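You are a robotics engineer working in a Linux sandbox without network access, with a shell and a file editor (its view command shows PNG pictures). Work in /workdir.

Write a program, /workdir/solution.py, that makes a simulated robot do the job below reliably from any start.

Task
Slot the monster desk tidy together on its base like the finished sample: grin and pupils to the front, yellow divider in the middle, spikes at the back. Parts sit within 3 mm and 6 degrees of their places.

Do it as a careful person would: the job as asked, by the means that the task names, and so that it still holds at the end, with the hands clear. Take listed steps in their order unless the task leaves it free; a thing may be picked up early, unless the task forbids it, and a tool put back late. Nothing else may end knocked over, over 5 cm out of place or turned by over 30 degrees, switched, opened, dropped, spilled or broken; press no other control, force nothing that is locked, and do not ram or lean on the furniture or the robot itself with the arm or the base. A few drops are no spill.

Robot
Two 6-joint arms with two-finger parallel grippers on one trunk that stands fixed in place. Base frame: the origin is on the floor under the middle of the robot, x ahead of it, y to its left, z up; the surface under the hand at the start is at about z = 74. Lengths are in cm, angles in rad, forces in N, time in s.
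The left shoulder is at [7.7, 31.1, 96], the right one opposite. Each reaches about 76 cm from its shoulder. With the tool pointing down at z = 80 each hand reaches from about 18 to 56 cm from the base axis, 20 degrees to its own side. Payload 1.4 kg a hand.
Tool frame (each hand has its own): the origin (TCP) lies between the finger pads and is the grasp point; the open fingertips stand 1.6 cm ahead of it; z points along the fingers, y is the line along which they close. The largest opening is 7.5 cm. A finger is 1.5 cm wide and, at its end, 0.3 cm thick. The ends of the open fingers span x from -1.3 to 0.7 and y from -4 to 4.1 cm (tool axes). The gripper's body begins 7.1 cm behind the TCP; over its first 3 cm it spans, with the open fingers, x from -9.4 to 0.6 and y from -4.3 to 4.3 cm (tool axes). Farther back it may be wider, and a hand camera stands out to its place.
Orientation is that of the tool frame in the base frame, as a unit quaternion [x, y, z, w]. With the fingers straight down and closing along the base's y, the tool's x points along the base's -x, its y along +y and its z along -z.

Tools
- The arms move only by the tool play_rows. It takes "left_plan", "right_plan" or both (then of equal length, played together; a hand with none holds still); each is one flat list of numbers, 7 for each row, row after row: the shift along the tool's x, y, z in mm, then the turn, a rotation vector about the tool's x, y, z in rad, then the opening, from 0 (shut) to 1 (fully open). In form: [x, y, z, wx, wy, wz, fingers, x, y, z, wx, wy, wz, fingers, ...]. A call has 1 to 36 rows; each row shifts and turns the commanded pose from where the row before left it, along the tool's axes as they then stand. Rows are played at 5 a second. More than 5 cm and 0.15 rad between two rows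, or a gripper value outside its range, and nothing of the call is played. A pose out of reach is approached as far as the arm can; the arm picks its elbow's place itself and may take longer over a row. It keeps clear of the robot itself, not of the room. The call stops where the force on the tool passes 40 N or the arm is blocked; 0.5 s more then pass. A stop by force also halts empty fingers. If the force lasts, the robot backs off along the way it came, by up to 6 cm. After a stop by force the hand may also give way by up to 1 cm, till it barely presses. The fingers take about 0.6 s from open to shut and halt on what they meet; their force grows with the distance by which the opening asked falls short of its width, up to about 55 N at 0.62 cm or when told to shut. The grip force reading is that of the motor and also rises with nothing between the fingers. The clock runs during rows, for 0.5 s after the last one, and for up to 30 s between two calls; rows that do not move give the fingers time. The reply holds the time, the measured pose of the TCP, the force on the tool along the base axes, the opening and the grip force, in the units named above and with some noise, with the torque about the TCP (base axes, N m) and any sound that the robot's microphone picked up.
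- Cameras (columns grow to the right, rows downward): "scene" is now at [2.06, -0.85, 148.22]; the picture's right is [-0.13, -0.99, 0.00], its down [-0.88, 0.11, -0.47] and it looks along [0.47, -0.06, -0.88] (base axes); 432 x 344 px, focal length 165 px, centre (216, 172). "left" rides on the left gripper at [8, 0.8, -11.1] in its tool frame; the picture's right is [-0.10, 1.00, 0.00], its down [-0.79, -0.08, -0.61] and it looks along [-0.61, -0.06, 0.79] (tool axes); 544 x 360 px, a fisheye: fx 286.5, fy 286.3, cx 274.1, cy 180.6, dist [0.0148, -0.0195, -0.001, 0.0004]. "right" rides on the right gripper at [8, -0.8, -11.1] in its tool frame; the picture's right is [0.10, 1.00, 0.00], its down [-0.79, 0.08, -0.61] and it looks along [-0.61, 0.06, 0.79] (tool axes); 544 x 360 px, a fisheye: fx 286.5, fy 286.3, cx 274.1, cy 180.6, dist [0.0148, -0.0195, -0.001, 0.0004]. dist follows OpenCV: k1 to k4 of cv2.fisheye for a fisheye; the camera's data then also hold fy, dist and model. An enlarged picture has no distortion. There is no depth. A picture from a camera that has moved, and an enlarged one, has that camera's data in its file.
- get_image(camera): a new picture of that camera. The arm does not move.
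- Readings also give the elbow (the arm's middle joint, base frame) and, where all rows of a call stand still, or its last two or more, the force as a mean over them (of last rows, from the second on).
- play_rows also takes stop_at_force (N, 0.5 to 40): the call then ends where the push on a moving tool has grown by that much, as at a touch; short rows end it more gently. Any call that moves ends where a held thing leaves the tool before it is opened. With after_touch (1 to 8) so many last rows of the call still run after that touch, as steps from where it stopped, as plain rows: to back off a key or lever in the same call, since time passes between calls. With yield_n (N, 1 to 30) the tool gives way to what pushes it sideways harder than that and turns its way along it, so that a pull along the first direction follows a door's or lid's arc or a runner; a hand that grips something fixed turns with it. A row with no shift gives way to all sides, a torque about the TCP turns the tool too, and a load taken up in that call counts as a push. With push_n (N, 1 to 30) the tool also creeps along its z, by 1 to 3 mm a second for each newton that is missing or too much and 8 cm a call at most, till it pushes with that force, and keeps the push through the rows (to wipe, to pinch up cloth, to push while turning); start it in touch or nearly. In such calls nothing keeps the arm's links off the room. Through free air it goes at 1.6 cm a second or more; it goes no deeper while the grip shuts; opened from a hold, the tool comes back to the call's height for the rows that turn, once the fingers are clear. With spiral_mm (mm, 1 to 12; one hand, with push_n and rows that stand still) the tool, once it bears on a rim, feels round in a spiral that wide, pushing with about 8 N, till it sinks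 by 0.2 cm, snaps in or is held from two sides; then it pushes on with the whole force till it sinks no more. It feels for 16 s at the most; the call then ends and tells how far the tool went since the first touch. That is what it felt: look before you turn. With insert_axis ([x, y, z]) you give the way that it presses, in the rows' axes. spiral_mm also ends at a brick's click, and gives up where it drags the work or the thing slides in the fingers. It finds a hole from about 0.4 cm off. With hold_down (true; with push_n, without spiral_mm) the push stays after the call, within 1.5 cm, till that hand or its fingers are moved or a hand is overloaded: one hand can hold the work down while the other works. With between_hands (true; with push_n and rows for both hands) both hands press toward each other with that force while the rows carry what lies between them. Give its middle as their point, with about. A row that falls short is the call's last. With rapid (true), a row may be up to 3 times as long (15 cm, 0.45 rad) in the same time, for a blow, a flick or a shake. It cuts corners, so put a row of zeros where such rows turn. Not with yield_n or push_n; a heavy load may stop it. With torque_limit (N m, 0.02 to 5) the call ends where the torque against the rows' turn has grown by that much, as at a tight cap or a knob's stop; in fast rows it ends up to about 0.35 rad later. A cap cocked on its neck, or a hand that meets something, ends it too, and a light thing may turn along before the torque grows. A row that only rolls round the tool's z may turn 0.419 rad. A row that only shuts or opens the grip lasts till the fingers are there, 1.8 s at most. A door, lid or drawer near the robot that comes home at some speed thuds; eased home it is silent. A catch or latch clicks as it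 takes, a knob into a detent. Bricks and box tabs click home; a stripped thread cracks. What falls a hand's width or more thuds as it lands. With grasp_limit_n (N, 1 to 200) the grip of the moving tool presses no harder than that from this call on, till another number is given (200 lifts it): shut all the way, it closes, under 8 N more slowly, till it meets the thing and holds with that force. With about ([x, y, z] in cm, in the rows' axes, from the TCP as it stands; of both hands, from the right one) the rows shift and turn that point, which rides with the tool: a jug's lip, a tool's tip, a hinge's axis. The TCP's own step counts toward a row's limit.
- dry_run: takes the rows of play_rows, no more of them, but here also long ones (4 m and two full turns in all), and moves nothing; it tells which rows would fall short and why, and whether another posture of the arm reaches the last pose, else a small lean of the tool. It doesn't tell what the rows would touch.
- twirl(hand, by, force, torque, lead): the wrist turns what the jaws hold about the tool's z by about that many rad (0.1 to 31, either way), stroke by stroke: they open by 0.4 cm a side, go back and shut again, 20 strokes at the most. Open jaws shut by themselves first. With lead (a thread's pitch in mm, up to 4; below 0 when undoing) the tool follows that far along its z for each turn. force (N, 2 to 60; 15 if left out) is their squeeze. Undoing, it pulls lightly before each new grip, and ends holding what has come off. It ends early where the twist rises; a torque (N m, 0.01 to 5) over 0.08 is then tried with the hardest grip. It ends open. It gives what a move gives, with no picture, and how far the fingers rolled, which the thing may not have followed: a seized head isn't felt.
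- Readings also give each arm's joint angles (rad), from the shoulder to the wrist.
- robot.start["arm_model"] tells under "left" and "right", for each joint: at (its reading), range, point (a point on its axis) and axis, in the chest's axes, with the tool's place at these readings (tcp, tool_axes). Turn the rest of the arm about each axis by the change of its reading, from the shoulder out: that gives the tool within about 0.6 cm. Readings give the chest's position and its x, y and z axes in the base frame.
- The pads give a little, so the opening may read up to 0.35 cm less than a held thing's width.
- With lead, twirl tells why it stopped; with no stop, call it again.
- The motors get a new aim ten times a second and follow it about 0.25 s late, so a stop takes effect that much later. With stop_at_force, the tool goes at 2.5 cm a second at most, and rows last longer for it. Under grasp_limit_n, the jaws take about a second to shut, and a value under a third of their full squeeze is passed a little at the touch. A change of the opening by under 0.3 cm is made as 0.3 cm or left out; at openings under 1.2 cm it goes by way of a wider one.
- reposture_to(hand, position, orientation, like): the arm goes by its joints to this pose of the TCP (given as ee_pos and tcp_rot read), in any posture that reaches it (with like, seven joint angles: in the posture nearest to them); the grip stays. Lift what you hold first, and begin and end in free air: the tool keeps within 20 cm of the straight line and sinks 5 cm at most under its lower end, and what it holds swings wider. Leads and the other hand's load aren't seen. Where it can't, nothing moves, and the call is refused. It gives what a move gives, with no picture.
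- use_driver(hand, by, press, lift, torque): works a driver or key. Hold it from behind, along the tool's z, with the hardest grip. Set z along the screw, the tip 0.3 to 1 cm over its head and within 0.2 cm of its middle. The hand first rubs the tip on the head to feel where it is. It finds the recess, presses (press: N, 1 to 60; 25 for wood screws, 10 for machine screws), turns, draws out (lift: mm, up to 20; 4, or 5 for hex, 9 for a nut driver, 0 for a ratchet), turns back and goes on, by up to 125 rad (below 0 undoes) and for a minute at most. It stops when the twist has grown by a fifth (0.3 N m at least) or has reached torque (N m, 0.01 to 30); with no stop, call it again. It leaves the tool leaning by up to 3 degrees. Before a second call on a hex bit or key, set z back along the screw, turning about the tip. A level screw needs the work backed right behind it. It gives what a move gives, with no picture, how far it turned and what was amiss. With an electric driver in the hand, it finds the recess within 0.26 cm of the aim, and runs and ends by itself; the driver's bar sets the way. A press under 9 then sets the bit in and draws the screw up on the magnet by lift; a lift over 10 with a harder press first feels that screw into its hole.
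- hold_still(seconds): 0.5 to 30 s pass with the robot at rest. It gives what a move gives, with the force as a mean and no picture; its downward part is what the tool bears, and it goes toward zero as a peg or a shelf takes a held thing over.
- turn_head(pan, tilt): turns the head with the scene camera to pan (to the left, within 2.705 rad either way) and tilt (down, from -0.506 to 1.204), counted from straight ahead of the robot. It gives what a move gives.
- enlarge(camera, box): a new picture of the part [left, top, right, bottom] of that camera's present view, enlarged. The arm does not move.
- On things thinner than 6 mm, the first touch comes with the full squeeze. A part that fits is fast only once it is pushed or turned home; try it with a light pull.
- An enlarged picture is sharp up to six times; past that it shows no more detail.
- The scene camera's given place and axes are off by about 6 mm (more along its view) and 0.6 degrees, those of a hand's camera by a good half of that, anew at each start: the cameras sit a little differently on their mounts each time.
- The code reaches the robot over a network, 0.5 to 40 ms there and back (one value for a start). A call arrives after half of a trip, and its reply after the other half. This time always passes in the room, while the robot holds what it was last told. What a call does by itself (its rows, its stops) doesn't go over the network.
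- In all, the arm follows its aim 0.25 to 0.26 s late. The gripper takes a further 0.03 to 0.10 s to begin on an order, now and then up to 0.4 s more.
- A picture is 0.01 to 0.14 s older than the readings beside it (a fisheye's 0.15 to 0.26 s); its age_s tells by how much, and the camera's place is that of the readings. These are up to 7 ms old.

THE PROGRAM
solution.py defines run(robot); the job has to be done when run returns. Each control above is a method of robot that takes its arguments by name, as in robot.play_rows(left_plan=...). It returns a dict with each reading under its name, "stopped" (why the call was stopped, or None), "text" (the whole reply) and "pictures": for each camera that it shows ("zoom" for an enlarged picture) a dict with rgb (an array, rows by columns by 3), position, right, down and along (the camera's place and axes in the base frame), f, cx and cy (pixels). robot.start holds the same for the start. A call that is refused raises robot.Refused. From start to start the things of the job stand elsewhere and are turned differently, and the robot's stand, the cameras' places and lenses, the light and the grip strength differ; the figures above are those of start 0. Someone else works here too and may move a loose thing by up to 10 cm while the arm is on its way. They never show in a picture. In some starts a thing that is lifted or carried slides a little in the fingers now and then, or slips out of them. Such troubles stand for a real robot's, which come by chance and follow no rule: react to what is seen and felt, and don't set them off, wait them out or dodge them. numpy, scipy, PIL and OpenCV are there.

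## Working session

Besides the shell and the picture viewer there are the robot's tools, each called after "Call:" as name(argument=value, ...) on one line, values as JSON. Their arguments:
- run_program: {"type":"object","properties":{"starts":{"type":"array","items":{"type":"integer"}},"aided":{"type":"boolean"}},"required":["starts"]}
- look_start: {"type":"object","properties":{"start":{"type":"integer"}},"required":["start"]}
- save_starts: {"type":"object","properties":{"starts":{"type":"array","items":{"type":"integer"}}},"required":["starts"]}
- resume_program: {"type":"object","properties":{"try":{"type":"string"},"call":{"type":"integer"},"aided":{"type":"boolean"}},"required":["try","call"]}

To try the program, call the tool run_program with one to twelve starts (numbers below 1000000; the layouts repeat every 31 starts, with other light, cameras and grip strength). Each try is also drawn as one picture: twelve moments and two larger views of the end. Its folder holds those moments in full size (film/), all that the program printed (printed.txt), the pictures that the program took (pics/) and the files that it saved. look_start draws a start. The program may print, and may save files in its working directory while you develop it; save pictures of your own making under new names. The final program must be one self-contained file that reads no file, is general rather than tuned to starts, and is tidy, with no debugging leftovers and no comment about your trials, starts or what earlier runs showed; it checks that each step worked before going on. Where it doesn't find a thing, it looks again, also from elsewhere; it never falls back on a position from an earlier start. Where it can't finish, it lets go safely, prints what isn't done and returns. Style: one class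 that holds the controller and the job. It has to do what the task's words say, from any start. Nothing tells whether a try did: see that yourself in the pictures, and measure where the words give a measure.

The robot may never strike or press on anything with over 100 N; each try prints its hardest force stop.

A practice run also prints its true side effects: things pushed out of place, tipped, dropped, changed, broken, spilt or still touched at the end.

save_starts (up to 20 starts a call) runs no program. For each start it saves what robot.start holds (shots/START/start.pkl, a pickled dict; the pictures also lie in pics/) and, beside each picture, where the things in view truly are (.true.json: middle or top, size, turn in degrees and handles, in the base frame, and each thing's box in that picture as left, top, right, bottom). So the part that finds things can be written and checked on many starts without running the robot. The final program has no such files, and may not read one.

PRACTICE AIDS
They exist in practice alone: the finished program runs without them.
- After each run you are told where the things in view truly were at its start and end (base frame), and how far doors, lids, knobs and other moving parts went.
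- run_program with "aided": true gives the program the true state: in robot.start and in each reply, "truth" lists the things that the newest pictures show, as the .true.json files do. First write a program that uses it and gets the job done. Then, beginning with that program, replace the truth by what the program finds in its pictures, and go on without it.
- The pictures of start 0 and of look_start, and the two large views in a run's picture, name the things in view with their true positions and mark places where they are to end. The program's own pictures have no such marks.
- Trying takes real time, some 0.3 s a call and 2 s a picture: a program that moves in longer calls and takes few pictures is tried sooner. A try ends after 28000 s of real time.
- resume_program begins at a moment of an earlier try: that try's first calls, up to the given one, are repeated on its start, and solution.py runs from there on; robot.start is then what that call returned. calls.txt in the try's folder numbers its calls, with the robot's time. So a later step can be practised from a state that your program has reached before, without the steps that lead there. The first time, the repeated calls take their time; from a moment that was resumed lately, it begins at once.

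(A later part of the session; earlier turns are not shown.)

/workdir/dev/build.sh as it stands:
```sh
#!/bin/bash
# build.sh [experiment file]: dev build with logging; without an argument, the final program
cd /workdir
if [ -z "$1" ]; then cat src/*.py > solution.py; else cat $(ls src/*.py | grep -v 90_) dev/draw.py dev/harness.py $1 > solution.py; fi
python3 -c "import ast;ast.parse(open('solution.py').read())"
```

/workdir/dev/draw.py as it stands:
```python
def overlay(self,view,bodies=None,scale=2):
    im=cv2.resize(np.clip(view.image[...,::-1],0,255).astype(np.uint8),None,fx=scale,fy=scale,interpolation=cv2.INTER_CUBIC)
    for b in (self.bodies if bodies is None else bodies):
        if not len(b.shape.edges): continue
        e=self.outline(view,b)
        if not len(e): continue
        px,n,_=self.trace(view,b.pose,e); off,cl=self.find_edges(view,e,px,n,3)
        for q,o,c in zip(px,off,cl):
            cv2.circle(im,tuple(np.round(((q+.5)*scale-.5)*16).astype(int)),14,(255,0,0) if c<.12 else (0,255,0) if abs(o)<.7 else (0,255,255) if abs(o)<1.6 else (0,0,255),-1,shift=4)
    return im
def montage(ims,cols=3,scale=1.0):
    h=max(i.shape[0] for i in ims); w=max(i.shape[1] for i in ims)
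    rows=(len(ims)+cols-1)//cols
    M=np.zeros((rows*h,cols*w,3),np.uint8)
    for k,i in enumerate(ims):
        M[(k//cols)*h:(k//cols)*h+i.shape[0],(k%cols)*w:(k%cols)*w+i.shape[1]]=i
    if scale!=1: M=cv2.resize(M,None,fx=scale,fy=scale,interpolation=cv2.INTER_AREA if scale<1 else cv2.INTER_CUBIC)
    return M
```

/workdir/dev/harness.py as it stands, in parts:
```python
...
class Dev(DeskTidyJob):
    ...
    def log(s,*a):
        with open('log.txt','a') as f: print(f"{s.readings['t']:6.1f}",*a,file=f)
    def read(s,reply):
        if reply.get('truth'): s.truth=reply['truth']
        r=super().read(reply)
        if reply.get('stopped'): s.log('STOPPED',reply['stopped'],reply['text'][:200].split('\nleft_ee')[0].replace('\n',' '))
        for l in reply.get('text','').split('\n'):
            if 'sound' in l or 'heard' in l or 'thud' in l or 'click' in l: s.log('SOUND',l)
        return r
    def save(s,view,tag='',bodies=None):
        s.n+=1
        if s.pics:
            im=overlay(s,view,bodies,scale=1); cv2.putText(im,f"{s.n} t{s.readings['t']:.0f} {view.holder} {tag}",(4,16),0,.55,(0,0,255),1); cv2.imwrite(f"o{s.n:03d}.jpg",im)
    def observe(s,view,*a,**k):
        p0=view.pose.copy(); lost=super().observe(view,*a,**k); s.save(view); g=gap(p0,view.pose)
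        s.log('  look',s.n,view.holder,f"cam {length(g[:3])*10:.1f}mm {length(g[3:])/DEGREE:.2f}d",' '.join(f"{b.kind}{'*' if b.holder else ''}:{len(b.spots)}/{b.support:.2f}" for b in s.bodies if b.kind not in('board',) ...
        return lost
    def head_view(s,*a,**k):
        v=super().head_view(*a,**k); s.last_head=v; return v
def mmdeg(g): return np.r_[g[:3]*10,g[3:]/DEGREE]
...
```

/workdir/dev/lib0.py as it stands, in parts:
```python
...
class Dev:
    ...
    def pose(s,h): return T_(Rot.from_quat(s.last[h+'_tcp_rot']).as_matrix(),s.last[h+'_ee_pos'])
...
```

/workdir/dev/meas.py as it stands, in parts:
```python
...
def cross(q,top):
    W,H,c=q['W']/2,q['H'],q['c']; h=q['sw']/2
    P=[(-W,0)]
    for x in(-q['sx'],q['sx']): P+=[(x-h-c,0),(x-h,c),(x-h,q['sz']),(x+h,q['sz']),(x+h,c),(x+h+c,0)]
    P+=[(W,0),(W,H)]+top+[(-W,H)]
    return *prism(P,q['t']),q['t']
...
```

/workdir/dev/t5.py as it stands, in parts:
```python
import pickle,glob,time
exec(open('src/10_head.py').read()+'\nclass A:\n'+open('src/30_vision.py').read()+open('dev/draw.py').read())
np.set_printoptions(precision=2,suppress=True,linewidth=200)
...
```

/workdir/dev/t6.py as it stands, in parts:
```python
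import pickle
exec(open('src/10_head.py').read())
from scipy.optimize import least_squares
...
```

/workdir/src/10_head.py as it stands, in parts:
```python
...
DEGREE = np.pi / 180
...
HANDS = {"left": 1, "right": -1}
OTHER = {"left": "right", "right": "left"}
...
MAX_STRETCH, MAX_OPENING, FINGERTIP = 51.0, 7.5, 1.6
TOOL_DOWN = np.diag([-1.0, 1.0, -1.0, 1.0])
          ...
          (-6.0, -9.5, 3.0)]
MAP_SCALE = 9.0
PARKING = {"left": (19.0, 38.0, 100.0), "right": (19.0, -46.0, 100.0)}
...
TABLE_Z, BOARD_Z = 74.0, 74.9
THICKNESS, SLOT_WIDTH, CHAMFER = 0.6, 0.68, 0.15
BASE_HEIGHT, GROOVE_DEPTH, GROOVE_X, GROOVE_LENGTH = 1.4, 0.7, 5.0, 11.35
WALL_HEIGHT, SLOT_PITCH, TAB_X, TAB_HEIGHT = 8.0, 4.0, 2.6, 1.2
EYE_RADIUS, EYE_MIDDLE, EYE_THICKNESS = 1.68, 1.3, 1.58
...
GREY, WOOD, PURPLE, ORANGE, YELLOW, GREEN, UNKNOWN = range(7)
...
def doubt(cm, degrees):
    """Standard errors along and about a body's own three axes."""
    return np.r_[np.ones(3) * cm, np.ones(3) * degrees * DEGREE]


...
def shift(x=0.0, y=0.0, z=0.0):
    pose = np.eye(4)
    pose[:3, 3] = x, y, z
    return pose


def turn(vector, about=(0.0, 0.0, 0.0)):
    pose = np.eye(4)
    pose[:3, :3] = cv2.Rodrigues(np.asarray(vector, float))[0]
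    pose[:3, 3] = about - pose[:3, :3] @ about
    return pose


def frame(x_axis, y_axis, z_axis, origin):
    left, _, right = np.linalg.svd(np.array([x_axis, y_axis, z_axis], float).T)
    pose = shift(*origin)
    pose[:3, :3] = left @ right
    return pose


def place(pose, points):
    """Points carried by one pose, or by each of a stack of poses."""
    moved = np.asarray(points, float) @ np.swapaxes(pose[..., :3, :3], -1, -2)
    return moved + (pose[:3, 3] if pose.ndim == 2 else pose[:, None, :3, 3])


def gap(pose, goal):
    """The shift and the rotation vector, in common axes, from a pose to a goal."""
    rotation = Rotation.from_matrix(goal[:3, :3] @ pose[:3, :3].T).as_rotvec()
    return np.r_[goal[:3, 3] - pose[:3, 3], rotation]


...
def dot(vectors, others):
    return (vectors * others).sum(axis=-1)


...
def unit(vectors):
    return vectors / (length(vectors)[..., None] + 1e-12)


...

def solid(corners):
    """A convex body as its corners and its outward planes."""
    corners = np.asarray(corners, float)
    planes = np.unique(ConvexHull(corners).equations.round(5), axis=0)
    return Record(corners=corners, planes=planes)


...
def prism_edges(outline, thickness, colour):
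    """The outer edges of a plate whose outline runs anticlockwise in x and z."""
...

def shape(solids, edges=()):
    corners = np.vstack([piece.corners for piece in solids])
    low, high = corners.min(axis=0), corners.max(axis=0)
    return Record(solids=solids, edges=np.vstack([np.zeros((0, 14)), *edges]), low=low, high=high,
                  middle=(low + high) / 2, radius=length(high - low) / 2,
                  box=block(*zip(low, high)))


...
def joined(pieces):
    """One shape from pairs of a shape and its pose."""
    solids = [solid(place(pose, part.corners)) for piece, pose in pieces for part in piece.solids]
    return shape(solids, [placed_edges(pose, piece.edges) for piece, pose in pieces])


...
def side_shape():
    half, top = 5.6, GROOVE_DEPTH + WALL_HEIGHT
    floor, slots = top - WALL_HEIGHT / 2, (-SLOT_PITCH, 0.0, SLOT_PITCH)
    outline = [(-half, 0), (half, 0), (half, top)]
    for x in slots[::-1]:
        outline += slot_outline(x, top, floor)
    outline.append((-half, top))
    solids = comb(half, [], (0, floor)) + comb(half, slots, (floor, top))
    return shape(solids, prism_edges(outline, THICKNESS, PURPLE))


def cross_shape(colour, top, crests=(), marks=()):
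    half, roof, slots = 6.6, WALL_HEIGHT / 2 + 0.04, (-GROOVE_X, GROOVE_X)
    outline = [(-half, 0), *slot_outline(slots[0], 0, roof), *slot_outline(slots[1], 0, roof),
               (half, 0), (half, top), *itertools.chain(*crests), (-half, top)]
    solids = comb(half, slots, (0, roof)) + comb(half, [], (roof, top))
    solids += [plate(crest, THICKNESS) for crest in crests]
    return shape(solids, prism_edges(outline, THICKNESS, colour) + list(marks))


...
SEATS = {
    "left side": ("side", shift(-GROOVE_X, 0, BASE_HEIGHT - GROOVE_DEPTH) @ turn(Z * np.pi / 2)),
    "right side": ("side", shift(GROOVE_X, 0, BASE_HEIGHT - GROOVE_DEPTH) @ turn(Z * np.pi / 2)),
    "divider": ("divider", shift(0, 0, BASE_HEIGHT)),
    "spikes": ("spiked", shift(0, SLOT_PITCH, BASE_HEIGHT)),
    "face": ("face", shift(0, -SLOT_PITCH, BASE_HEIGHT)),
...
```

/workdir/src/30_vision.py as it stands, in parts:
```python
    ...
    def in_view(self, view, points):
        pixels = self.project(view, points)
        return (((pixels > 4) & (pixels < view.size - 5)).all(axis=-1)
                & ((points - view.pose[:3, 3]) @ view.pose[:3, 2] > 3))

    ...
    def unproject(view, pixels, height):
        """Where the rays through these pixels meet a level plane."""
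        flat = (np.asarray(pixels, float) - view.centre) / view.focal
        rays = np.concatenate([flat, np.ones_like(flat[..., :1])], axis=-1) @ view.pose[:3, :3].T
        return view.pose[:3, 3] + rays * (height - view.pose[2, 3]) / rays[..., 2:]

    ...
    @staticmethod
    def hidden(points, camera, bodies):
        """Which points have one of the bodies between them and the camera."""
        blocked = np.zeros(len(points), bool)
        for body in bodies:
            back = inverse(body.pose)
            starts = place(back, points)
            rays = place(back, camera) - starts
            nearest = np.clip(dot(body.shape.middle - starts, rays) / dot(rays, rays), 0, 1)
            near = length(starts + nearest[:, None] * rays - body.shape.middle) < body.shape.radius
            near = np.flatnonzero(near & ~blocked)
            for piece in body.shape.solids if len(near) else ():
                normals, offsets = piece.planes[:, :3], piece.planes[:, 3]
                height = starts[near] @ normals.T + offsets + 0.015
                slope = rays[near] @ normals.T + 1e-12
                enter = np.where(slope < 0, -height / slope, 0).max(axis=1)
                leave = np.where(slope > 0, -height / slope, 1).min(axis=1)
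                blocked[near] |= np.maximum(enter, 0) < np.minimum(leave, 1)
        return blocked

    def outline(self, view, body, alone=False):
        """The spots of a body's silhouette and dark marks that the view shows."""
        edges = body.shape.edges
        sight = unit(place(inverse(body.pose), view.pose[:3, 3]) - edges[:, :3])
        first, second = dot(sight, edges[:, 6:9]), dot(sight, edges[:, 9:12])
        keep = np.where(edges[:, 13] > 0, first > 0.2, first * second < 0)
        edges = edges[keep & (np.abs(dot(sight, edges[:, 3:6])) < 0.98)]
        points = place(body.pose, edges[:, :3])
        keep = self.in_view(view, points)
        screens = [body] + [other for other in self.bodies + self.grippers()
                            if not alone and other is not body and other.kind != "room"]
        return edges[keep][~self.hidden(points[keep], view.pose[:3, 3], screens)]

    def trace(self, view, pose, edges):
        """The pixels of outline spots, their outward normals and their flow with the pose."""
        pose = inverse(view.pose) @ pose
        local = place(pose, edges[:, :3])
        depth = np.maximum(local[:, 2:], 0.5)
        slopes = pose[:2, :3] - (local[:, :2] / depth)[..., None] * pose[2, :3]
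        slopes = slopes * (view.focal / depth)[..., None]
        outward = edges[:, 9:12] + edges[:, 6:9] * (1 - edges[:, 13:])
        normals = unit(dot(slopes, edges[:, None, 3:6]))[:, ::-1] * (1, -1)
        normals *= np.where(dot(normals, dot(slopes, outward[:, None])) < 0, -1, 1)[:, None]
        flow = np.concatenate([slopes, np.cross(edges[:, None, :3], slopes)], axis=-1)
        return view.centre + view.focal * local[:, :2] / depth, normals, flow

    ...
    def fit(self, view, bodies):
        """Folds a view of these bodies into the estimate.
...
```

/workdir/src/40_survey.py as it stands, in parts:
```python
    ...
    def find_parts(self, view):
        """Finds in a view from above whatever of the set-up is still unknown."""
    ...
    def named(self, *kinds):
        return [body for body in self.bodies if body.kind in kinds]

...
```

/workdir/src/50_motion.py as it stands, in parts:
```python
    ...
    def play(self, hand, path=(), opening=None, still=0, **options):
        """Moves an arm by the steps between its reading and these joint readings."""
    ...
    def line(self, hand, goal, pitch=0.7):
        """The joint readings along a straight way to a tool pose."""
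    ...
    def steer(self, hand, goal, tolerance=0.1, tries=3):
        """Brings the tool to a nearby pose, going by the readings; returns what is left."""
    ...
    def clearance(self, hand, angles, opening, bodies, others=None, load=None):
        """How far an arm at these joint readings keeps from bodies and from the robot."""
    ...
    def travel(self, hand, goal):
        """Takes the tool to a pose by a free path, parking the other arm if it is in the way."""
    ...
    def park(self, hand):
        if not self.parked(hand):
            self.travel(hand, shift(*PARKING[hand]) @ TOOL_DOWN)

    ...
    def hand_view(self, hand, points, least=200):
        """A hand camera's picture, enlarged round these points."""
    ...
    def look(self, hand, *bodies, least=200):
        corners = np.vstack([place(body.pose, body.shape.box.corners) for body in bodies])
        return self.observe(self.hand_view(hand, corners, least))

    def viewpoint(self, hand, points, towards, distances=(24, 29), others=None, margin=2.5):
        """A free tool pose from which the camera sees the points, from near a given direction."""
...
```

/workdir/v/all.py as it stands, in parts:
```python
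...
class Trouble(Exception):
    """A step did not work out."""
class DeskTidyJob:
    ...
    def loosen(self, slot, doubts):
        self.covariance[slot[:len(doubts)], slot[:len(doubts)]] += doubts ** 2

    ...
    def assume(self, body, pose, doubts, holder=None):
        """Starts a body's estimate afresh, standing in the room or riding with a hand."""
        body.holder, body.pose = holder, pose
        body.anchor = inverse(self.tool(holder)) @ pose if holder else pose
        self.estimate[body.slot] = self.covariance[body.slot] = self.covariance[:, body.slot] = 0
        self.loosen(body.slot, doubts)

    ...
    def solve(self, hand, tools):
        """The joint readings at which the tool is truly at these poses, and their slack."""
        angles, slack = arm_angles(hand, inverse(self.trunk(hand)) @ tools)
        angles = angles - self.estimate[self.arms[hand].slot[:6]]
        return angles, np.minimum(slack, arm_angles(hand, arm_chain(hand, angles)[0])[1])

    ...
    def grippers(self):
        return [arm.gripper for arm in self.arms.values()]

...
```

View /workdir/v/m.png

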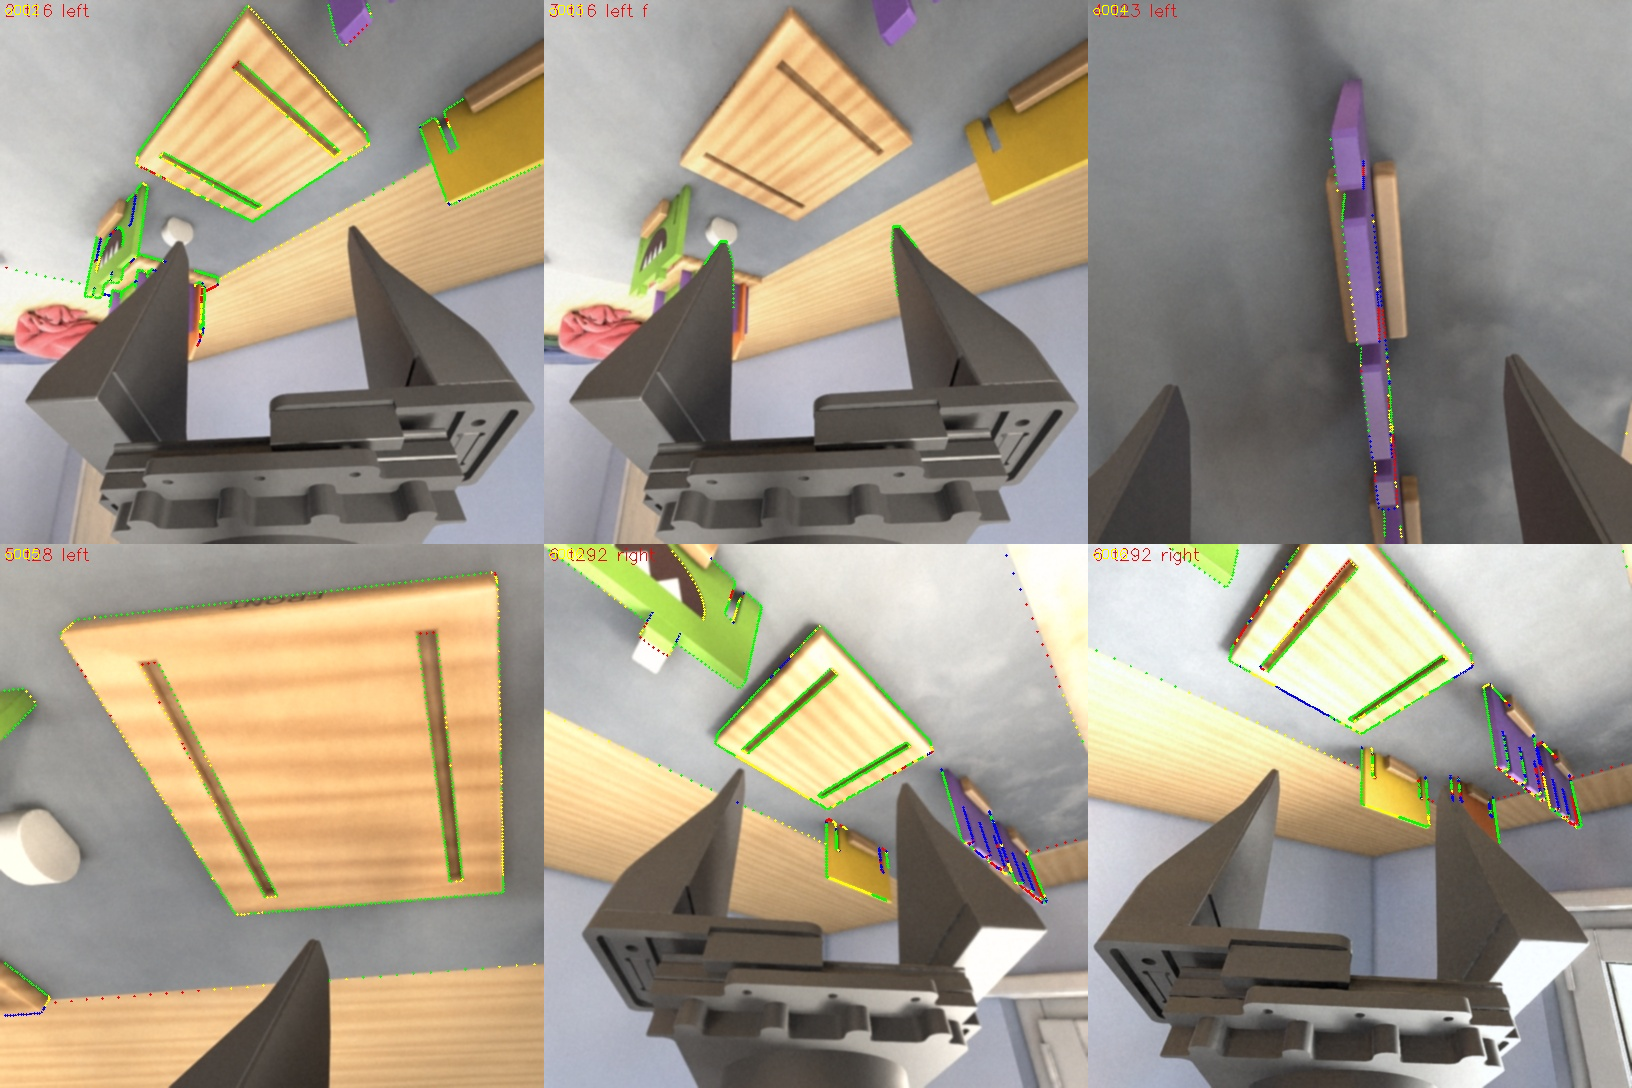

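```bash
cd /workdir; python3 - <<'EOF'
s=open('src/10_head.py').read()
s=s.replace('''    return Record(corners=corners, planes=planes)''','''    return Record(corners=corners, planes=planes, colour=colour)''').replace("def solid(corners):","def solid(corners, colour=UNKNOWN):")
s=s.replace('''def shape(solids, edges=()):
''','''def shape(solids, edges=(), colour=None):
    for piece in solids if colour else ():
        piece.colour = colour
''')
s=s.replace("solids = [solid(place(pose, part.corners)) for piece, pose in pieces for part in piece.solids]","solids = [solid(place(pose, part.corners), part.colour)\n              for piece, pose in pieces for part in piece.solids]")
s=s.replace("prism_edges(outline, THICKNESS, PURPLE))","prism_edges(outline, THICKNESS, PURPLE), PURPLE)").replace("colour) + list(marks))","colour) + list(marks), colour)")
open('src/10_head.py','w').write(s)
s=open('src/30_vision.py').read()
s=s.replace('''    def hidden(points, camera, bodies):
        """Which points have one of the bodies between them and the camera."""''','''    def hidden(points, camera, bodies, colours=None):
        """Which points have a body, or one of their colour, between them and the camera."""''')
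s=s.replace('''                blocked[near] |= np.maximum(enter, 0) < np.minimum(leave, 1)''','''                alike = colours is None or colours[near] == piece.colour
                blocked[near] |= (np.maximum(enter, 0) < np.minimum(leave, 1)) & alike''')
a=s.index("    def outline("); b=s.index("    def trace(")
s=s[:a]+'''    def outline(self, view, body, alone=False):
        """The spots of a body's silhouette and dark marks that stand out in the view."""
        edges, camera = body.shape.edges, view.pose[:3, 3]
        sight = unit(place(inverse(body.pose), camera) - edges[:, :3])
        first, second = dot(sight, edges[:, 6:9]), dot(sight, edges[:, 9:12])
        keep = np.where(edges[:, 13] > 0, first > 0.2, first * second < 0)
        edges = edges[keep & (np.abs(dot(sight, edges[:, 3:6])) < 0.98)]
        edges = edges[self.in_view(view, place(body.pose, edges[:, :3]))]
        screens = [body] + [other for other in self.bodies + self.grippers()
                            if not alone and other is not body and other.kind != "room"]
        edges = edges[~self.hidden(place(body.pose, edges[:, :3]), camera, screens)]
        pixels, normals, _ = self.trace(view, body.pose, edges)
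        beyond = self.unproject(view, pixels + 3 * normals, TABLE_Z)
        return edges[(edges[:, 13] > 0) | ~self.hidden(beyond, camera, screens, edges[:, 12])]

'''+s[b:]
s=s.replace("return view.pose[:3, 3] + rays * (height - view.pose[2, 3]) / rays[..., 2:]","return view.pose[:3, 3] + rays * (height - view.pose[2, 3]) / np.minimum(rays[..., 2:], -0.1)")
open('src/30_vision.py','w').write(s)
EOF
cat > dev/x2.py <<'EOF'
def experiment(j):
    h='left'; j.travel(h,shift(40,5,93)@turn(-Y*.3)@TOOL_DOWN); a=j.arms[h]
    def rec(tag,f,n):
        P=a.reading.copy(); out=[]
        for i in range(n): f(i); out.append(mmdeg(gap(P,a.reading))[:3])
        j.log(tag,' | '.join(' '.join(f'{x:.1f}' for x in o) for o in out))
    def rows(d,n=1,still=1,**k):
        v=np.array(d)@a.reading[:3,:3]/n
        j.read(j.robot.play_rows(left_plan=[*v,0,0,0,1]*n+[0,0,0,0,0,0,1]*still,**k))
    rec('hold',lambda i:j.read(j.robot.hold_still(seconds=0.5)),8)
    rec('still',lambda i:j.play(h,still=1),8)
    rec('down1',lambda i:rows([0,0,-1]),16)
    rec('hold',lambda i:j.read(j.robot.hold_still(seconds=0.5)),5)
    rec('up1',lambda i:rows([0,0,1]),16)
    rec('down5',lambda i:rows([0,0,-5],3),8)
    rec('x.5',lambda i:rows([.5,0,0]),10)
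    rec('-x.5',lambda i:rows([-.5,0,0]),10)
    rec('y.5',lambda i:rows([0,.5,0]),10)
    rec('-y.5',lambda i:rows([0,-.5,0]),10)
    rec('up5',lambda i:rows([0,0,5],3),8)
    rec('down10f',lambda i:rows([0,0,-10],5,stop_at_force=6),4)
    rec('push',lambda i:rows([0,0,0],2,0,push_n=3),3)
    j.log(j.readings['text'])
EOF
dev/build.sh dev/x2.py
```

```text
(no output)
```

Call:
run_program(starts=[1], aided=true)

```text
start 1: the program ran to its end; ended at 118 s after 117 calls; force stops 0; side effects: none; picture: runs/012_start1/film.png
truly, at the start (base frame, cm): side panel middle [39.5, 14.5, 79.2], turned -90.0 degrees; side panel middle [39.5, 29.0, 79.2], turned -90.0 degrees; spiked panel middle [52.0, 30.0, 80.9], turned -90.0 degrees; divider panel middle [55.5, 14.5, 78.9], turned -90.0 degrees; face panel middle [41.0, -20.5, 79.5], turned -90.0 degrees; wooden eye middle [35.6, -38.8, 76.4], turned -65.0 degrees; wooden eye middle [55.1, -19.3, 76.4], turned 51.0 degrees; desk tidy base middle [45.5, -3.0, 75.6], turned -90.0 degrees; desk tidy project board middle [44.5, -3.0, 75.4], turned -90.0 degrees; finished desk tidy middle [53.3, -35.5, 81.6], turned -90.0 degrees
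truly, at the end (base frame, cm): side panel middle [39.5, 14.5, 79.2], turned -90.0 degrees; side panel middle [39.5, 29.0, 79.2], turned -90.0 degrees; spiked panel middle [52.0, 30.0, 80.9], turned -90.0 degrees; divider panel middle [55.5, 14.5, 78.9], turned -90.0 degrees; face panel middle [41.0, -20.5, 79.5], turned -90.0 degrees; wooden eye middle [35.6, -38.8, 76.4], turned -65.0 degrees; wooden eye middle [55.1, -19.3, 76.4], turned 51.0 degrees; desk tidy base middle [45.5, -3.0, 75.6], turned -90.0 degrees; desk tidy project board middle [44.5, -3.0, 75.4], turned -90.0 degrees; finished desk tidy middle [53.3, -35.5, 81.6], turned -90.0 degrees
```

```bash
cd /workdir; cat runs/012_start*/log.txt | grep -v right
```

```text
   9.9 hold 0.2 0.4 0.2 | 0.2 0.3 0.3 | 0.3 0.3 0.3 | 0.3 0.3 0.3 | 0.3 0.3 0.3 | 0.3 0.2 0.3 | 0.3 0.2 0.3 | 0.4 0.2 0.3
  15.6 still 0.0 0.0 0.0 | 0.0 0.0 0.0 | 0.0 -0.1 0.0 | 0.0 -0.1 0.0 | 0.0 -0.1 0.0 | 0.0 -0.1 0.0 | 0.1 -0.1 0.0 | 0.1 -0.1 0.0
  30.3 down1 0.6 -0.5 -0.1 | 1.2 -1.0 -0.1 | 1.0 -0.9 -1.5 | 0.7 -0.6 -3.2 | 1.5 -0.7 -3.5 | 1.1 -0.7 -5.0 | 1.0 -1.0 -5.3 | 1.1 -0.8 -6.1 | 1.3 -1.0 -7.0 | 1.6 -1.3 -7.5 | 1.4 -0.5 -9.0 | 1.1 -1.2 -9.6 | 1.2 -1.1 -10.4 | 1.4 -1.2 -11.5 | 1.4 -1.2 -12.1 | 1.6 -1.0 -14.0
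  35.4 hold 0.0 0.0 -0.1 | 0.0 0.0 -0.1 | 0.0 0.0 -0.2 | 0.0 0.0 -0.2 | 0.0 0.0 -0.3
  50.1 up1 -0.1 -0.1 0.0 | -0.3 -0.2 0.1 | -0.3 -0.2 0.3 | -0.8 0.1 0.8 | -0.8 0.0 1.5 | -0.9 0.1 2.0 | -0.3 0.2 3.5 | -0.5 0.2 4.1 | -0.7 0.0 5.3 | -0.9 0.6 5.7 | -0.4 0.6 7.1 | -0.6 0.1 8.4 | -0.5 0.1 9.1 | -0.6 0.2 9.7 | -0.2 0.2 11.2 | -0.5 0.3 11.6
  60.7 down5 -0.1 -0.1 -2.2 | 0.3 -0.3 -6.4 | -0.4 -0.9 -11.1 | 0.4 0.0 -15.0 | 0.7 -0.3 -20.3 | 1.2 0.1 -24.6 | 1.0 -0.7 -30.2 | -0.3 -0.3 -36.8
  69.9 x.5 0.2 0.3 -0.1 | 0.3 0.5 -0.3 | 0.3 0.5 -0.3 | 0.6 0.6 -1.1 | 1.7 0.3 -0.9 | 1.9 -0.2 -0.7 | 3.3 -0.8 -0.9 | 3.4 -0.6 -0.9 | 3.4 -0.6 -0.9 | 4.3 -0.6 -0.6
  79.1 -x.5 -0.1 -0.1 0.1 | -0.1 -0.1 0.1 | 0.0 -0.1 0.1 | -0.3 -0.3 0.1 | -0.4 -0.4 0.1 | -1.9 -0.2 -1.0 | -1.9 -0.2 -1.0 | -2.6 1.0 -2.1 | -3.7 1.1 -2.6 | -3.7 1.1 -2.6
  88.3 y.5 0.0 0.0 0.0 | -0.6 1.2 -1.7 | -0.6 1.2 -1.7 | -0.6 1.2 -1.7 | -0.8 1.8 -1.7 | -0.6 2.3 -1.6 | -0.7 2.3 -1.7 | -0.5 2.7 -1.6 | -1.1 3.2 -2.1 | -1.6 3.5 -2.0
  97.5 -y.5 0.1 0.0 0.0 | 0.0 -0.1 0.1 | 0.1 -0.1 0.0 | 0.0 -0.4 0.1 | 0.0 -0.5 0.2 | 0.0 -0.6 0.2 | 0.9 -1.9 1.5 | 0.9 -1.9 1.6 | 1.0 -2.9 2.6 | 1.1 -2.9 2.7
 108.0 up5 0.8 -0.6 4.1 | -0.2 -0.1 7.0 | 0.3 -0.3 11.1 | -0.2 0.0 16.5 | 0.1 0.1 20.5 | 0.0 -0.2 26.1 | 0.6 -0.4 31.7 | 0.2 -0.2 37.0
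 114.9 down10f -0.1 -0.1 -6.5 | 0.5 -1.1 -13.8 | 0.6 -0.7 -22.5 | 0.1 -0.6 -31.8
 117.7 push 1.6 0.2 -5.5 | 2.4 -0.9 -10.3 | 3.5 -1.2 -14.4
 117.7 t: 117.7
left_ee_pos: [40.33, 4.88, 88.02]
left_tcp_rot: [-0.001, 0.988, -0.002, 0.152]
left_wrist_force: [-0.7, -0.9, 0.5]
left_mean force: [0.25, -0.56, 0.98]
left_wrist_torque: [0.01, -0.01, 0.01]
left_grip_width: 7.5
left_gripper_force: 0.1
left_joint angles: [0.641, 0.541, 0.0, 1.52, 0.831, 1.749, 0.621]
left_elbow: [18.51, 20.69, 118.61]
left joints allow a turn about the tool's z of: [2.793, -1.396]
chest position: [0.02, -0.02, 96.02]
chest axes: [[1.0, 0.0, 0.0], [0.0, 1.0, 0.0], [0.0, 0.0, 1.0]]
head pan, tilt: [-0.021, 1.028]
 117.7 real 35 cpu 1
```

```bash
cd /workdir; python3 - <<'EOF'
s=open('src/10_head.py').read()
s+='''SEAT_DEPTH = {"side": GROOVE_DEPTH, "eye": TAB_HEIGHT, "divider": WALL_HEIGHT,
              "spiked": WALL_HEIGHT, "face": WALL_HEIGHT}
HALF_TURN = turn(Z * np.pi)


def pinches(spot, ahead, closing, width, opening, cost, lean=0.0):
    """The two grasps, in a part's axes, whose fingertips reach a spot."""
    return [Record(pose=frame(np.cross(way, ahead), way, ahead, spot - FINGERTIP * ahead),
                   width=width, opening=opening, cost=cost, lean=lean) for way in (closing, -closing)]


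def panel_grasps(top, places):
    """Pinches of a panel's faces; a leaning one pulls the panel straight as it is lifted."""
    grasps = []
    for x, tilt, lean in itertools.product(places, np.arange(-70, 71, 10) * DEGREE,
                                           np.array([0, 4, -4, 9, -9, 16, -16, 24, -24]) * DEGREE):
        ahead = np.sin(tilt) * X - np.cos(tilt) * Z
        spot = np.array([x, 0, top - 1.3 + 2.5 * abs(lean)]) + 1.4 * ahead
        cost = 0.5 * tilt ** 2 + 0.12 * abs(x - min(places, key=abs) * np.sign(x)) + 9 * abs(lean)
        grasps += pinches(spot, ahead, Y, THICKNESS, 2.2 + 3 * abs(lean), cost, lean)
    return grasps


def eye_grasps():
    """Pinches of an eye's faces and of its rim, from all round."""
    grasps, middle = [], EYE_MIDDLE * Z
    for angle in np.arange(48) * np.pi / 24:
        ahead = np.sin(angle) * X - np.cos(angle) * Z
        cost = 0.3 * (1 - np.cos(angle))
        grasps += pinches(middle + 0.7 * ahead, ahead, Y, EYE_THICKNESS, 2.9, cost)
        ahead = np.sin(angle) * Y - np.cos(angle) * Z
        for depth in (0.25, 0.8):
            grasps += pinches(middle + depth * ahead, ahead, X, 2 * EYE_RADIUS, 4.5, cost + 1.1 - depth)
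    return grasps


GRASPS = {"side": panel_grasps(GROOVE_DEPTH + WALL_HEIGHT, (2, -2)), "eye": eye_grasps(),
          "divider": panel_grasps(WALL_HEIGHT, (0, 2, -2, 4, -4)),
          "spiked": panel_grasps(10.0, (0, 2, -2, 4, -4)),
          "face": panel_grasps(WALL_HEIGHT, (0, 2, -2, 4, -4))}
'''
open('src/10_head.py','w').write(s)
EOF
cat > src/60_plan.py <<'EOF'

    # ---------------------------------------------------------------- planning

    @staticmethod
    def backed_off(tools, distance=4.5):
        """The tool poses from which these are approached."""
        tools = tools.copy()
        tools[..., :3, 3] += distance * unit(Z - tools[..., :3, 2])
        return tools

    @staticmethod
    def holds(grasps, taking):
        """The tool's poses in a part's axes while it takes the part, or once it carries it."""
        return np.array([turn(X * grasp.lean, grasp.pose[:3, 3]) @ grasp.pose
                         if taking and grasp.lean else grasp.pose for grasp in grasps])

    def station(self, body, pose, rise, taking=False, **details):
        """A pose at which a part is taken or left, with each hand's cost for each grasp."""
        tools, costs = pose @ self.holds(GRASPS[body.kind], taking), []
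        corners = np.array([(x, y, z) for x, z in ((-9.6, -5.2), (10.5, -9.7)) for y in (-4, 4)])
        headroom = place(tools, corners)[..., 2].min(axis=1) - TABLE_Z
        for hand in HANDS:
            slack = self.solve(hand, np.array([tools, shift(z=rise) @ tools, self.backed_off(tools)]))[1]
            slack = (slack + [[0], [0.02], [0.04]]).min(axis=0)
            cost = 6 * np.maximum(0.2 - slack, 0) + 0.12 * np.maximum(6 - headroom, 0)
            costs.append(np.where((slack > 0.03) & (headroom > 0), cost, np.inf))
        return Record(pose=pose, tools=tools, costs=np.array(costs), checked=set(), **details)

    def is_free(self, body, station, side, index):
        """Whether a grasp at a station keeps clear of everything; a tight one costs more."""
        if (side, index) in station.checked:
            return True
        station.checked.add((side, index))
        hand, grasp, tool = list(HANDS)[side], GRASPS[body.kind][index], station.tools[index]
        angles = self.solve(hand, np.array([self.backed_off(tool, back) for back in (0, 1.5, 3, 4.5)]))[0]
        others = [other for other in self.bodies if other is not body]
        least = self.clearance(hand, angles, grasp.opening, others, others=[]).min()
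        own = self.clearance(hand, angles, grasp.opening, [Record(shape=body.shape, pose=station.pose)], [])
        station.costs[side, index] += 1.5 * max(0.6 - least, 0) if min(least, own.min()) > 0.1 else np.inf
        return False

    def plan(self, body, goals):
        """The first move of the cheapest way to bring a part to one of the goal poses."""
        grasps = GRASPS[body.kind]
        effort = np.array([grasp.cost for grasp in grasps])
        start = self.station(body, body.pose, 3.0, taking=True)
        ends = [self.station(body, goal, SEAT_DEPTH[body.kind] + 1.0, then=None) for goal in goals]
        while True:
            costs = np.array([start.costs + end.costs + effort for end in ends])
            end, side, index = np.unravel_index(costs.argmin(), costs.shape)
            if np.isinf(costs.min()):
                raise Trouble(f"no grasp brings the {body.kind} to its place")
            if all([self.is_free(body, station, side, index) for station in (start, ends[end])]):
                return Record(hand=list(HANDS)[side], grasp=grasps[index], end=ends[end], cost=costs.min())
EOF
cat > src/70_job.py <<'EOF'

    # ---------------------------------------------------------------- handling

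    def take(self, hand, body, grasp):
        """Picks a part up."""
        arm, hold = self.arms[hand], self.holds([grasp], taking=True)[0]
        self.play(hand, opening=grasp.opening + 1.0, still=1)
        self.travel(hand, self.backed_off(body.pose @ hold))
        for back in (4.5, 2.9):
            self.steer(hand, self.backed_off(body.pose @ hold, back), 0.2, 2)
            if any(lost is body for lost in self.look(hand, body)):
                raise Trouble(f"the {body.kind} is not where it was")
        self.play(hand, opening=grasp.opening, still=1)
        self.steer(hand, body.pose @ hold, 0.08, 4)
        self.play(hand, opening=0, still=5, grasp_limit_n=GRIP_FORCE)
        if abs(arm.width - grasp.width + 0.1) > 0.35:
            raise Trouble(f"the {hand} hand missed the {body.kind}")
        self.assume(body, self.centred(hand, body.pose, grasp), doubt((0.15, 0.03, 0.15), (0.7, 1.5, 0.7)), hand)
        self.play(hand, self.line(hand, shift(z=3.2) @ self.tool(hand), 0.4), still=1)

    def centred(self, hand, pose, grasp):
        """A part's pose once the fingers have squared it up between their pads."""
        tool = self.tool(hand)
        closing = (pose @ grasp.pose)[:3, 1]
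        pose = turn(np.cross(closing, tool[:3, 1]), tool[:3, 3]) @ pose
        return shift(*tool[:3, 1] * ((tool - pose @ grasp.pose)[:3, 3] @ tool[:3, 1])) @ pose
EOF
sed -i 's/^MAP_SCALE = 9.0/MAP_SCALE, GRIP_FORCE = 9.0, 40.0/' src/10_head.py
cat >> dev/harness.py <<'EOF'
def checkpoint(j,name):
    d={k:v for k,v in j.__dict__.items() if k not in('robot','last_head')}; pickle.dump(d,open(name+'.pkl','wb')); j.log('CHECKPOINT',name,'calls',j.robot.n if hasattr(j.robot,'n') else '')
def prologue(j):
    for h in HANDS: j.park(h)
    j.read(j.robot.turn_head(pan=0.0,tilt=1.05))
    v=j.head_view((47,-2),(64,124)); j.find_parts(v); j.save(v)
    base=j.named('base')[0]
    for h in HANDS:
        pts=place(base.pose,base.shape.box.corners*(1.2,1.2,1)+(0,0,1))
        T=j.viewpoint(h,pts,[(-1,HANDS[h],1.6)],margin=3.9); j.travel(h,T)
        v=j.hand_view(h,pts,360); j.observe(v); g=j.arms[h].gripper; j.fit(v,[g]); j.log('fingers',g.support,j.estimate[j.arms[h].slot[12:15]])
        j.park(h)
    return base
EOF
cat > dev/x3.py <<'EOF'
def experiment(j):
    base=prologue(j)
    side=min(j.named('side'),key=lambda b:b.pose[1,3]); G=base.pose@SEATS['right side'][1]
    m=j.plan(side,[G,G@HALF_TURN]); h=m.hand; o=OTHER[h]; a=j.arms[h]; G=m.end.pose
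    j.log('plan',h,m.cost,m.grasp.pose[:3,2:].T,m.grasp.lean)
    j.take(h,side,m.grasp); j.log('width',a.width,j.readings[h+'_gripper_force']); j.look(h,side)
    j.travel(h,shift(z=2.2)@G@inverse(side.pose)@j.tool(h)); j.look(h,side,base)
    pts=place(G,[(x,0,z) for x in(-5,0,5) for z in(1,3,5)])
    T=j.viewpoint(o,pts,[G[:3,1]+.5*Z,-G[:3,1]+.5*Z]); j.travel(o,T); j.look(o,side); j.look(h,side,base)
    j.log('inhand',mmdeg(j.estimate[side.slot]))
    for k,pt in enumerate([(5.3,0,.3),(-5.3,0,.3)]):
        for c in HANDS:
            v=j.hand_view(c,place(side.pose,[pt]),60); j.save(v,'foot',[side])
    checkpoint(j,'hover')
    for z in(1.2,.9,.85,.6,.3,0,-.3):
        for i in range(4):
            tgt=shift(z=z)@G@inverse(side.pose)@j.tool(h)
            left=j.steer(h,tgt,.04,3 if z>.8 else 1); j.look(o,side); j.look(h,side)
            j.log('z',z,'off',mmdeg(gap(np.eye(4),inverse(G)@side.pose)),'F',j.readings[h+'_wrist_force'],'inhand',mmdeg(j.estimate[side.slot]))
            if left<.04 or z<.8: break
    j.play(h,opening=2.0,still=4); j.assume(side,side.pose,doubt(.1,2)); j.look(o,side);j.look(h,side)
    j.steer(h,j.backed_off(j.tool(h)),1,1); j.loosen(side.slot,doubt(.05,1)); j.look(o,side); j.look(h,side); j.log('final',mmdeg(gap(np.eye(4),inverse(G)@side.pose)))
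EOF
dev/build.sh dev/x3.py
```

```text
(no output)
```

Call:
run_program(starts=[1], aided=true)

```text
start 1: the program ran to its end; ended at 114 s after 111 calls; force stops 0; side effects: none; picture: runs/013_start1/film.png
truly, at the start (base frame, cm): side panel middle [39.5, 14.5, 79.2], turned -90.0 degrees; side panel middle [39.5, 29.0, 79.2], turned -90.0 degrees; spiked panel middle [52.0, 30.0, 80.9], turned -90.0 degrees; divider panel middle [55.5, 14.5, 78.9], turned -90.0 degrees; face panel middle [41.0, -20.5, 79.5], turned -90.0 degrees; wooden eye middle [35.6, -38.8, 76.4], turned -65.0 degrees; wooden eye middle [55.1, -19.3, 76.4], turned 51.0 degrees; desk tidy base middle [45.5, -3.0, 75.6], turned -90.0 degrees; desk tidy project board middle [44.5, -3.0, 75.4], turned -90.0 degrees; finished desk tidy middle [53.3, -35.5, 81.6], turned -90.0 degrees
truly, at the end (base frame, cm): side panel middle [45.5, -8.0, 79.9], turned 0.0 degrees; side panel middle [39.5, 29.0, 79.2], turned -90.0 degrees; spiked panel middle [52.0, 30.0, 80.9], turned -90.0 degrees; divider panel middle [55.5, 14.5, 78.9], turned -90.0 degrees; face panel middle [41.0, -20.5, 79.5], turned -90.0 degrees; wooden eye middle [35.6, -38.8, 76.4], turned -65.0 degrees; wooden eye middle [55.1, -19.3, 76.4], turned 51.0 degrees; desk tidy base middle [45.5, -3.0, 75.6], turned -90.0 degrees; desk tidy project board middle [44.5, -3.0, 75.4], turned -90.0 degrees; finished desk tidy middle [53.3, -35.5, 81.6], turned -90.0 degrees
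```

```bash
cd /workdir; cat runs/013_start*/log.txt
```

```text
  20.8   look 2 left cam 6.9mm 2.57d sample:295/0.56 side:69/1.00 divider:118/0.92 face:220/0.95 base:540/0.99 
  20.8 fingers 1.0 [-0.13  0.04 -0.45]
  31.0   look 3 right cam 2.6mm 1.56d side:68/0.88 side:130/0.56 divider:143/0.63 face:172/0.98 base:540/0.95 
  31.0 fingers 1.0 [ 0.06 -0.01  0.23]
  36.6 plan left 0.13707783890401884 [[ 0.5   0.   -0.87]
 [-2.1   0.    7.57]] 0.0
  43.9   look 4 left cam 2.7mm 0.77d sample:10/0.50 side:151/0.89 side:20/0.90 face:124/0.87 base:386/0.79 
  46.7   look 5 left cam 0.4mm 0.13d sample:6/0.50 side:168/0.74 side:23/0.74 face:103/0.72 base:342/0.79 
  56.8 width 0.53 36.7
  56.8   look 6 left cam 0.7mm 0.12d sample:176/0.48 side*:126/0.71 side:29/0.90 base:373/0.83 
  62.4   look 7 left cam 1.9mm 0.44d side*:151/0.50 divider:133/0.84 base:416/0.93 
  68.1   look 8 right cam 1.5mm 0.45d side*:282/0.57 side:154/0.87 divider:17/0.00 face:98/0.76 base:261/0.46 
  68.1   look 9 left cam 0.3mm 0.04d side*:148/0.49 divider:139/0.83 base:422/0.90 
  68.1 inhand [-1.55  0.02 -0.33  0.04  0.81  0.08]
  68.1 CHECKPOINT hover calls <function Robot.__getattr__.<locals>.call at 0x7f6169683a60>
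  72.0   look 14 right cam 0.3mm 0.18d side*:275/0.77 side:154/0.86 divider:38/0.84 face:102/0.82 base:216/0.41 
  72.0   look 15 left cam 0.9mm 0.14d side*:148/0.64 face:53/1.00 base:254/0.55 
  72.0 z 1.2 off [ 0.79  0.15  7.68  0.12 -0.02  0.17] F [-2.9, 2.6, 0.1] inhand [-1.12  0.   -1.7   0.06  0.91  0.1 ]
  75.2   look 16 right cam 0.1mm 0.07d side*:278/0.78 side:156/0.86 divider:27/0.07 face:101/0.78 base:251/0.49 LOST ['divider']
  75.2   look 17 left cam 0.7mm 0.11d side*:150/0.86 face:57/1.00 base:206/0.82 
  75.2 z 1.2 off [-0.23  0.71 12.58  0.   -0.09  0.09] F [0.6, -0.5, -0.3] inhand [-0.98  0.   -2.48  0.08  0.98  0.1 ]
  78.7   look 18 right cam 0.1mm 0.06d side*:277/0.94 side:161/0.84 face:101/0.76 base:254/0.50 
  78.7   look 19 left cam 0.9mm 0.18d side*:150/0.87 face:65/0.91 base:246/0.91 
  78.7 z 1.2 off [ 1.46 -2.5  16.46 -0.26 -0.11 -0.11] F [-3.4, 3.6, -0.7] inhand [-0.97  0.01 -2.91  0.08  1.04  0.1 ]
  81.9   look 20 right cam 0.2mm 0.03d side*:277/0.85 side:170/0.85 divider:26/0.12 face:102/0.82 base:252/0.48 LOST ['divider']
  81.9   look 21 left cam 0.4mm 0.03d side*:150/0.74 face:56/1.00 base:251/0.69 
  81.9 z 1.2 off [-0.1   0.13 11.77  0.07  0.1  -0.06] F [0.7, -1.1, 0.3] inhand [-0.93  0.02 -3.13  0.09  1.06  0.12]
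  85.3   look 22 right cam 0.1mm 0.04d side*:235/0.91 side:169/0.86 divider:79/0.39 face:103/0.80 base:216/0.40 LOST ['divider']
  85.3   look 23 left cam 0.5mm 0.08d side*:113/0.79 face:53/0.96 base:200/0.84 
  85.3 z 0.9 off [-0.71  0.72  6.53  0.09  0.13 -0.05] F [0.8, -0.1, 0.2] inhand [-0.85  0.02 -3.38  0.09  1.12  0.12]
  88.7   look 24 right cam 0.2mm 0.02d side*:237/0.91 side:170/0.85 divider:70/0.39 face:103/0.80 base:215/0.41 LOST ['divider']
  88.7   look 25 left cam 0.4mm 0.06d side*:150/0.70 face:53/1.00 base:234/0.74 
  88.7 z 0.9 off [ 0.26  0.29  6.89 -0.08 -0.03  0.3 ] F [-0.9, 3.4, -0.7] inhand [-0.8   0.02 -3.56  0.1   1.15  0.12]
  91.1   look 26 right cam 0.1mm 0.03d side*:275/0.93 side:170/0.84 divider:49/0.20 face:103/0.81 base:213/0.44 LOST ['divider']
  91.1   look 27 left cam 0.4mm 0.04d side*:150/0.88 face:53/1.00 base:203/0.87 
  91.1 z 0.9 off [-0.38  0.95  8.78  0.25  0.05 -0.18] F [-0.2, -0.9, -0.6] inhand [-0.78  0.02 -3.7   0.1   1.18  0.12]
  94.5   look 28 right cam 0.1mm 0.02d side*:275/0.91 side:169/0.85 divider:60/0.22 face:103/0.83 base:212/0.42 LOST ['divider']
  94.5   look 29 left cam 0.5mm 0.10d side*:150/0.57 face:58/1.00 base:245/0.71 
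  94.5 z 0.85 off [-0.5  -0.35  7.91 -0.15  0.06  0.15] F [0.1, 0.2, -1.2] inhand [-0.78  0.02 -3.8   0.09  1.2   0.12]
  97.8   look 30 right cam 0.0mm 0.01d side*:276/0.90 side:168/0.86 divider:25/0.16 face:104/0.82 base:252/0.34 LOST ['divider', 'base']
  97.8   look 31 left cam 0.2mm 0.04d side*:150/0.58 face:57/1.00 base:249/0.72 
  97.8 z 0.85 off [ 0.22 -0.15  9.91  0.06 -0.16 -0.14] F [-0.2, 0.0, 0.0] inhand [-0.78  0.02 -3.84  0.09  1.2   0.12]
 101.1   look 32 right cam 0.1mm 0.03d side*:276/0.86 side:168/0.85 divider:11/0.45 face:104/0.80 base:217/0.44 
 101.1   look 33 left cam 0.4mm 0.10d side*:150/0.57 face:57/0.95 base:244/0.80 
 101.1 z 0.85 off [ 0.66 -0.42  9.52  0.01 -0.08  0.01] F [-2.9, 3.1, -0.8] inhand [-0.78  0.02 -3.9   0.09  1.23  0.12]
 103.4   look 34 right cam 0.1mm 0.01d side*:275/0.90 side:167/0.84 divider:55/0.15 face:104/0.81 base:214/0.42 LOST ['divider']
 103.4   look 35 left cam 0.2mm 0.02d side*:150/0.81 face:54/1.00 base:232/0.77 
 103.4 z 0.85 off [ 0.01  0.46  7.99  0.07 -0.    0.01] F [0.0, 0.4, -0.4] inhand [-0.77  0.03 -3.98  0.09  1.24  0.13]
 104.9   look 36 right cam 0.1mm 0.03d side*:233/0.93 side:166/0.86 divider:91/0.49 face:105/0.79 base:212/0.43 
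 104.9   look 37 left cam 0.1mm 0.04d side*:89/0.84 face:57/1.00 base:249/0.80 
 104.9 z 0.6 off [-0.52 -0.39  5.04 -0.17  0.13  0.05] F [-0.1, -0.6, -0.7] inhand [-0.75  0.02 -4.03  0.09  1.26  0.13]
 106.3   look 38 right cam 0.1mm 0.03d side*:233/0.94 side:168/0.84 divider:93/0.51 face:101/0.82 base:212/0.43 
 106.3   look 39 left cam 0.2mm 0.04d side*:89/0.82 face:52/1.00 base:249/0.68 
 106.3 z 0.3 off [-0.5  -0.24  4.76 -0.18  0.13  0.01] F [-0.9, -0.4, 0.4] inhand [-0.73  0.02 -4.07  0.08  1.27  0.14]
 107.7   look 40 right cam 0.1mm 0.03d side*:226/0.92 side:167/0.84 divider:112/0.70 face:102/0.88 base:212/0.40 
 107.7   look 41 left cam 0.2mm 0.04d side*:86/0.83 face:47/1.00 base:254/0.86 
 107.7 z 0 off [-0.32 -0.52  0.92 -0.09  0.13  0.04] F [-0.1, 1.4, 1.1] inhand [-0.71  0.02 -4.11  0.08  1.29  0.14]
 109.0   look 42 right cam 0.1mm 0.01d side*:226/0.93 side:166/0.83 divider:80/0.99 face:102/0.86 base:214/0.40 
 109.0   look 43 left cam 0.2mm 0.04d side*:86/0.85 face:47/1.00 base:254/0.85 
 109.0 z -0.3 off [ 0.06 -0.64  1.13  0.02 -0.06  0.06] F [2.8, -3.2, 3.2] inhand [-0.71  0.02 -4.14  0.08  1.3   0.14]
 111.0   look 44 right cam 0.5mm 0.02d side:224/0.93 side:167/0.83 divider:82/0.96 face:102/0.85 base:200/0.39 LOST ['base']
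 111.0   look 45 left cam 0.4mm 0.04d side:149/0.99 face:46/1.00 base:253/0.82 
 114.0   look 46 right cam 0.2mm 0.01d side:243/0.95 side:166/0.83 spiked:57/0.77 divider:82/0.96 face:102/0.78 base:179/0.41 
 114.0   look 47 left cam 1.2mm 0.18d side:152/0.85 face:50/0.92 base:233/0.86 
 114.0 final [ 0.16 -0.79  0.22  0.2   0.08  0.1 ]
 114.0 real 96 cpu 24
```

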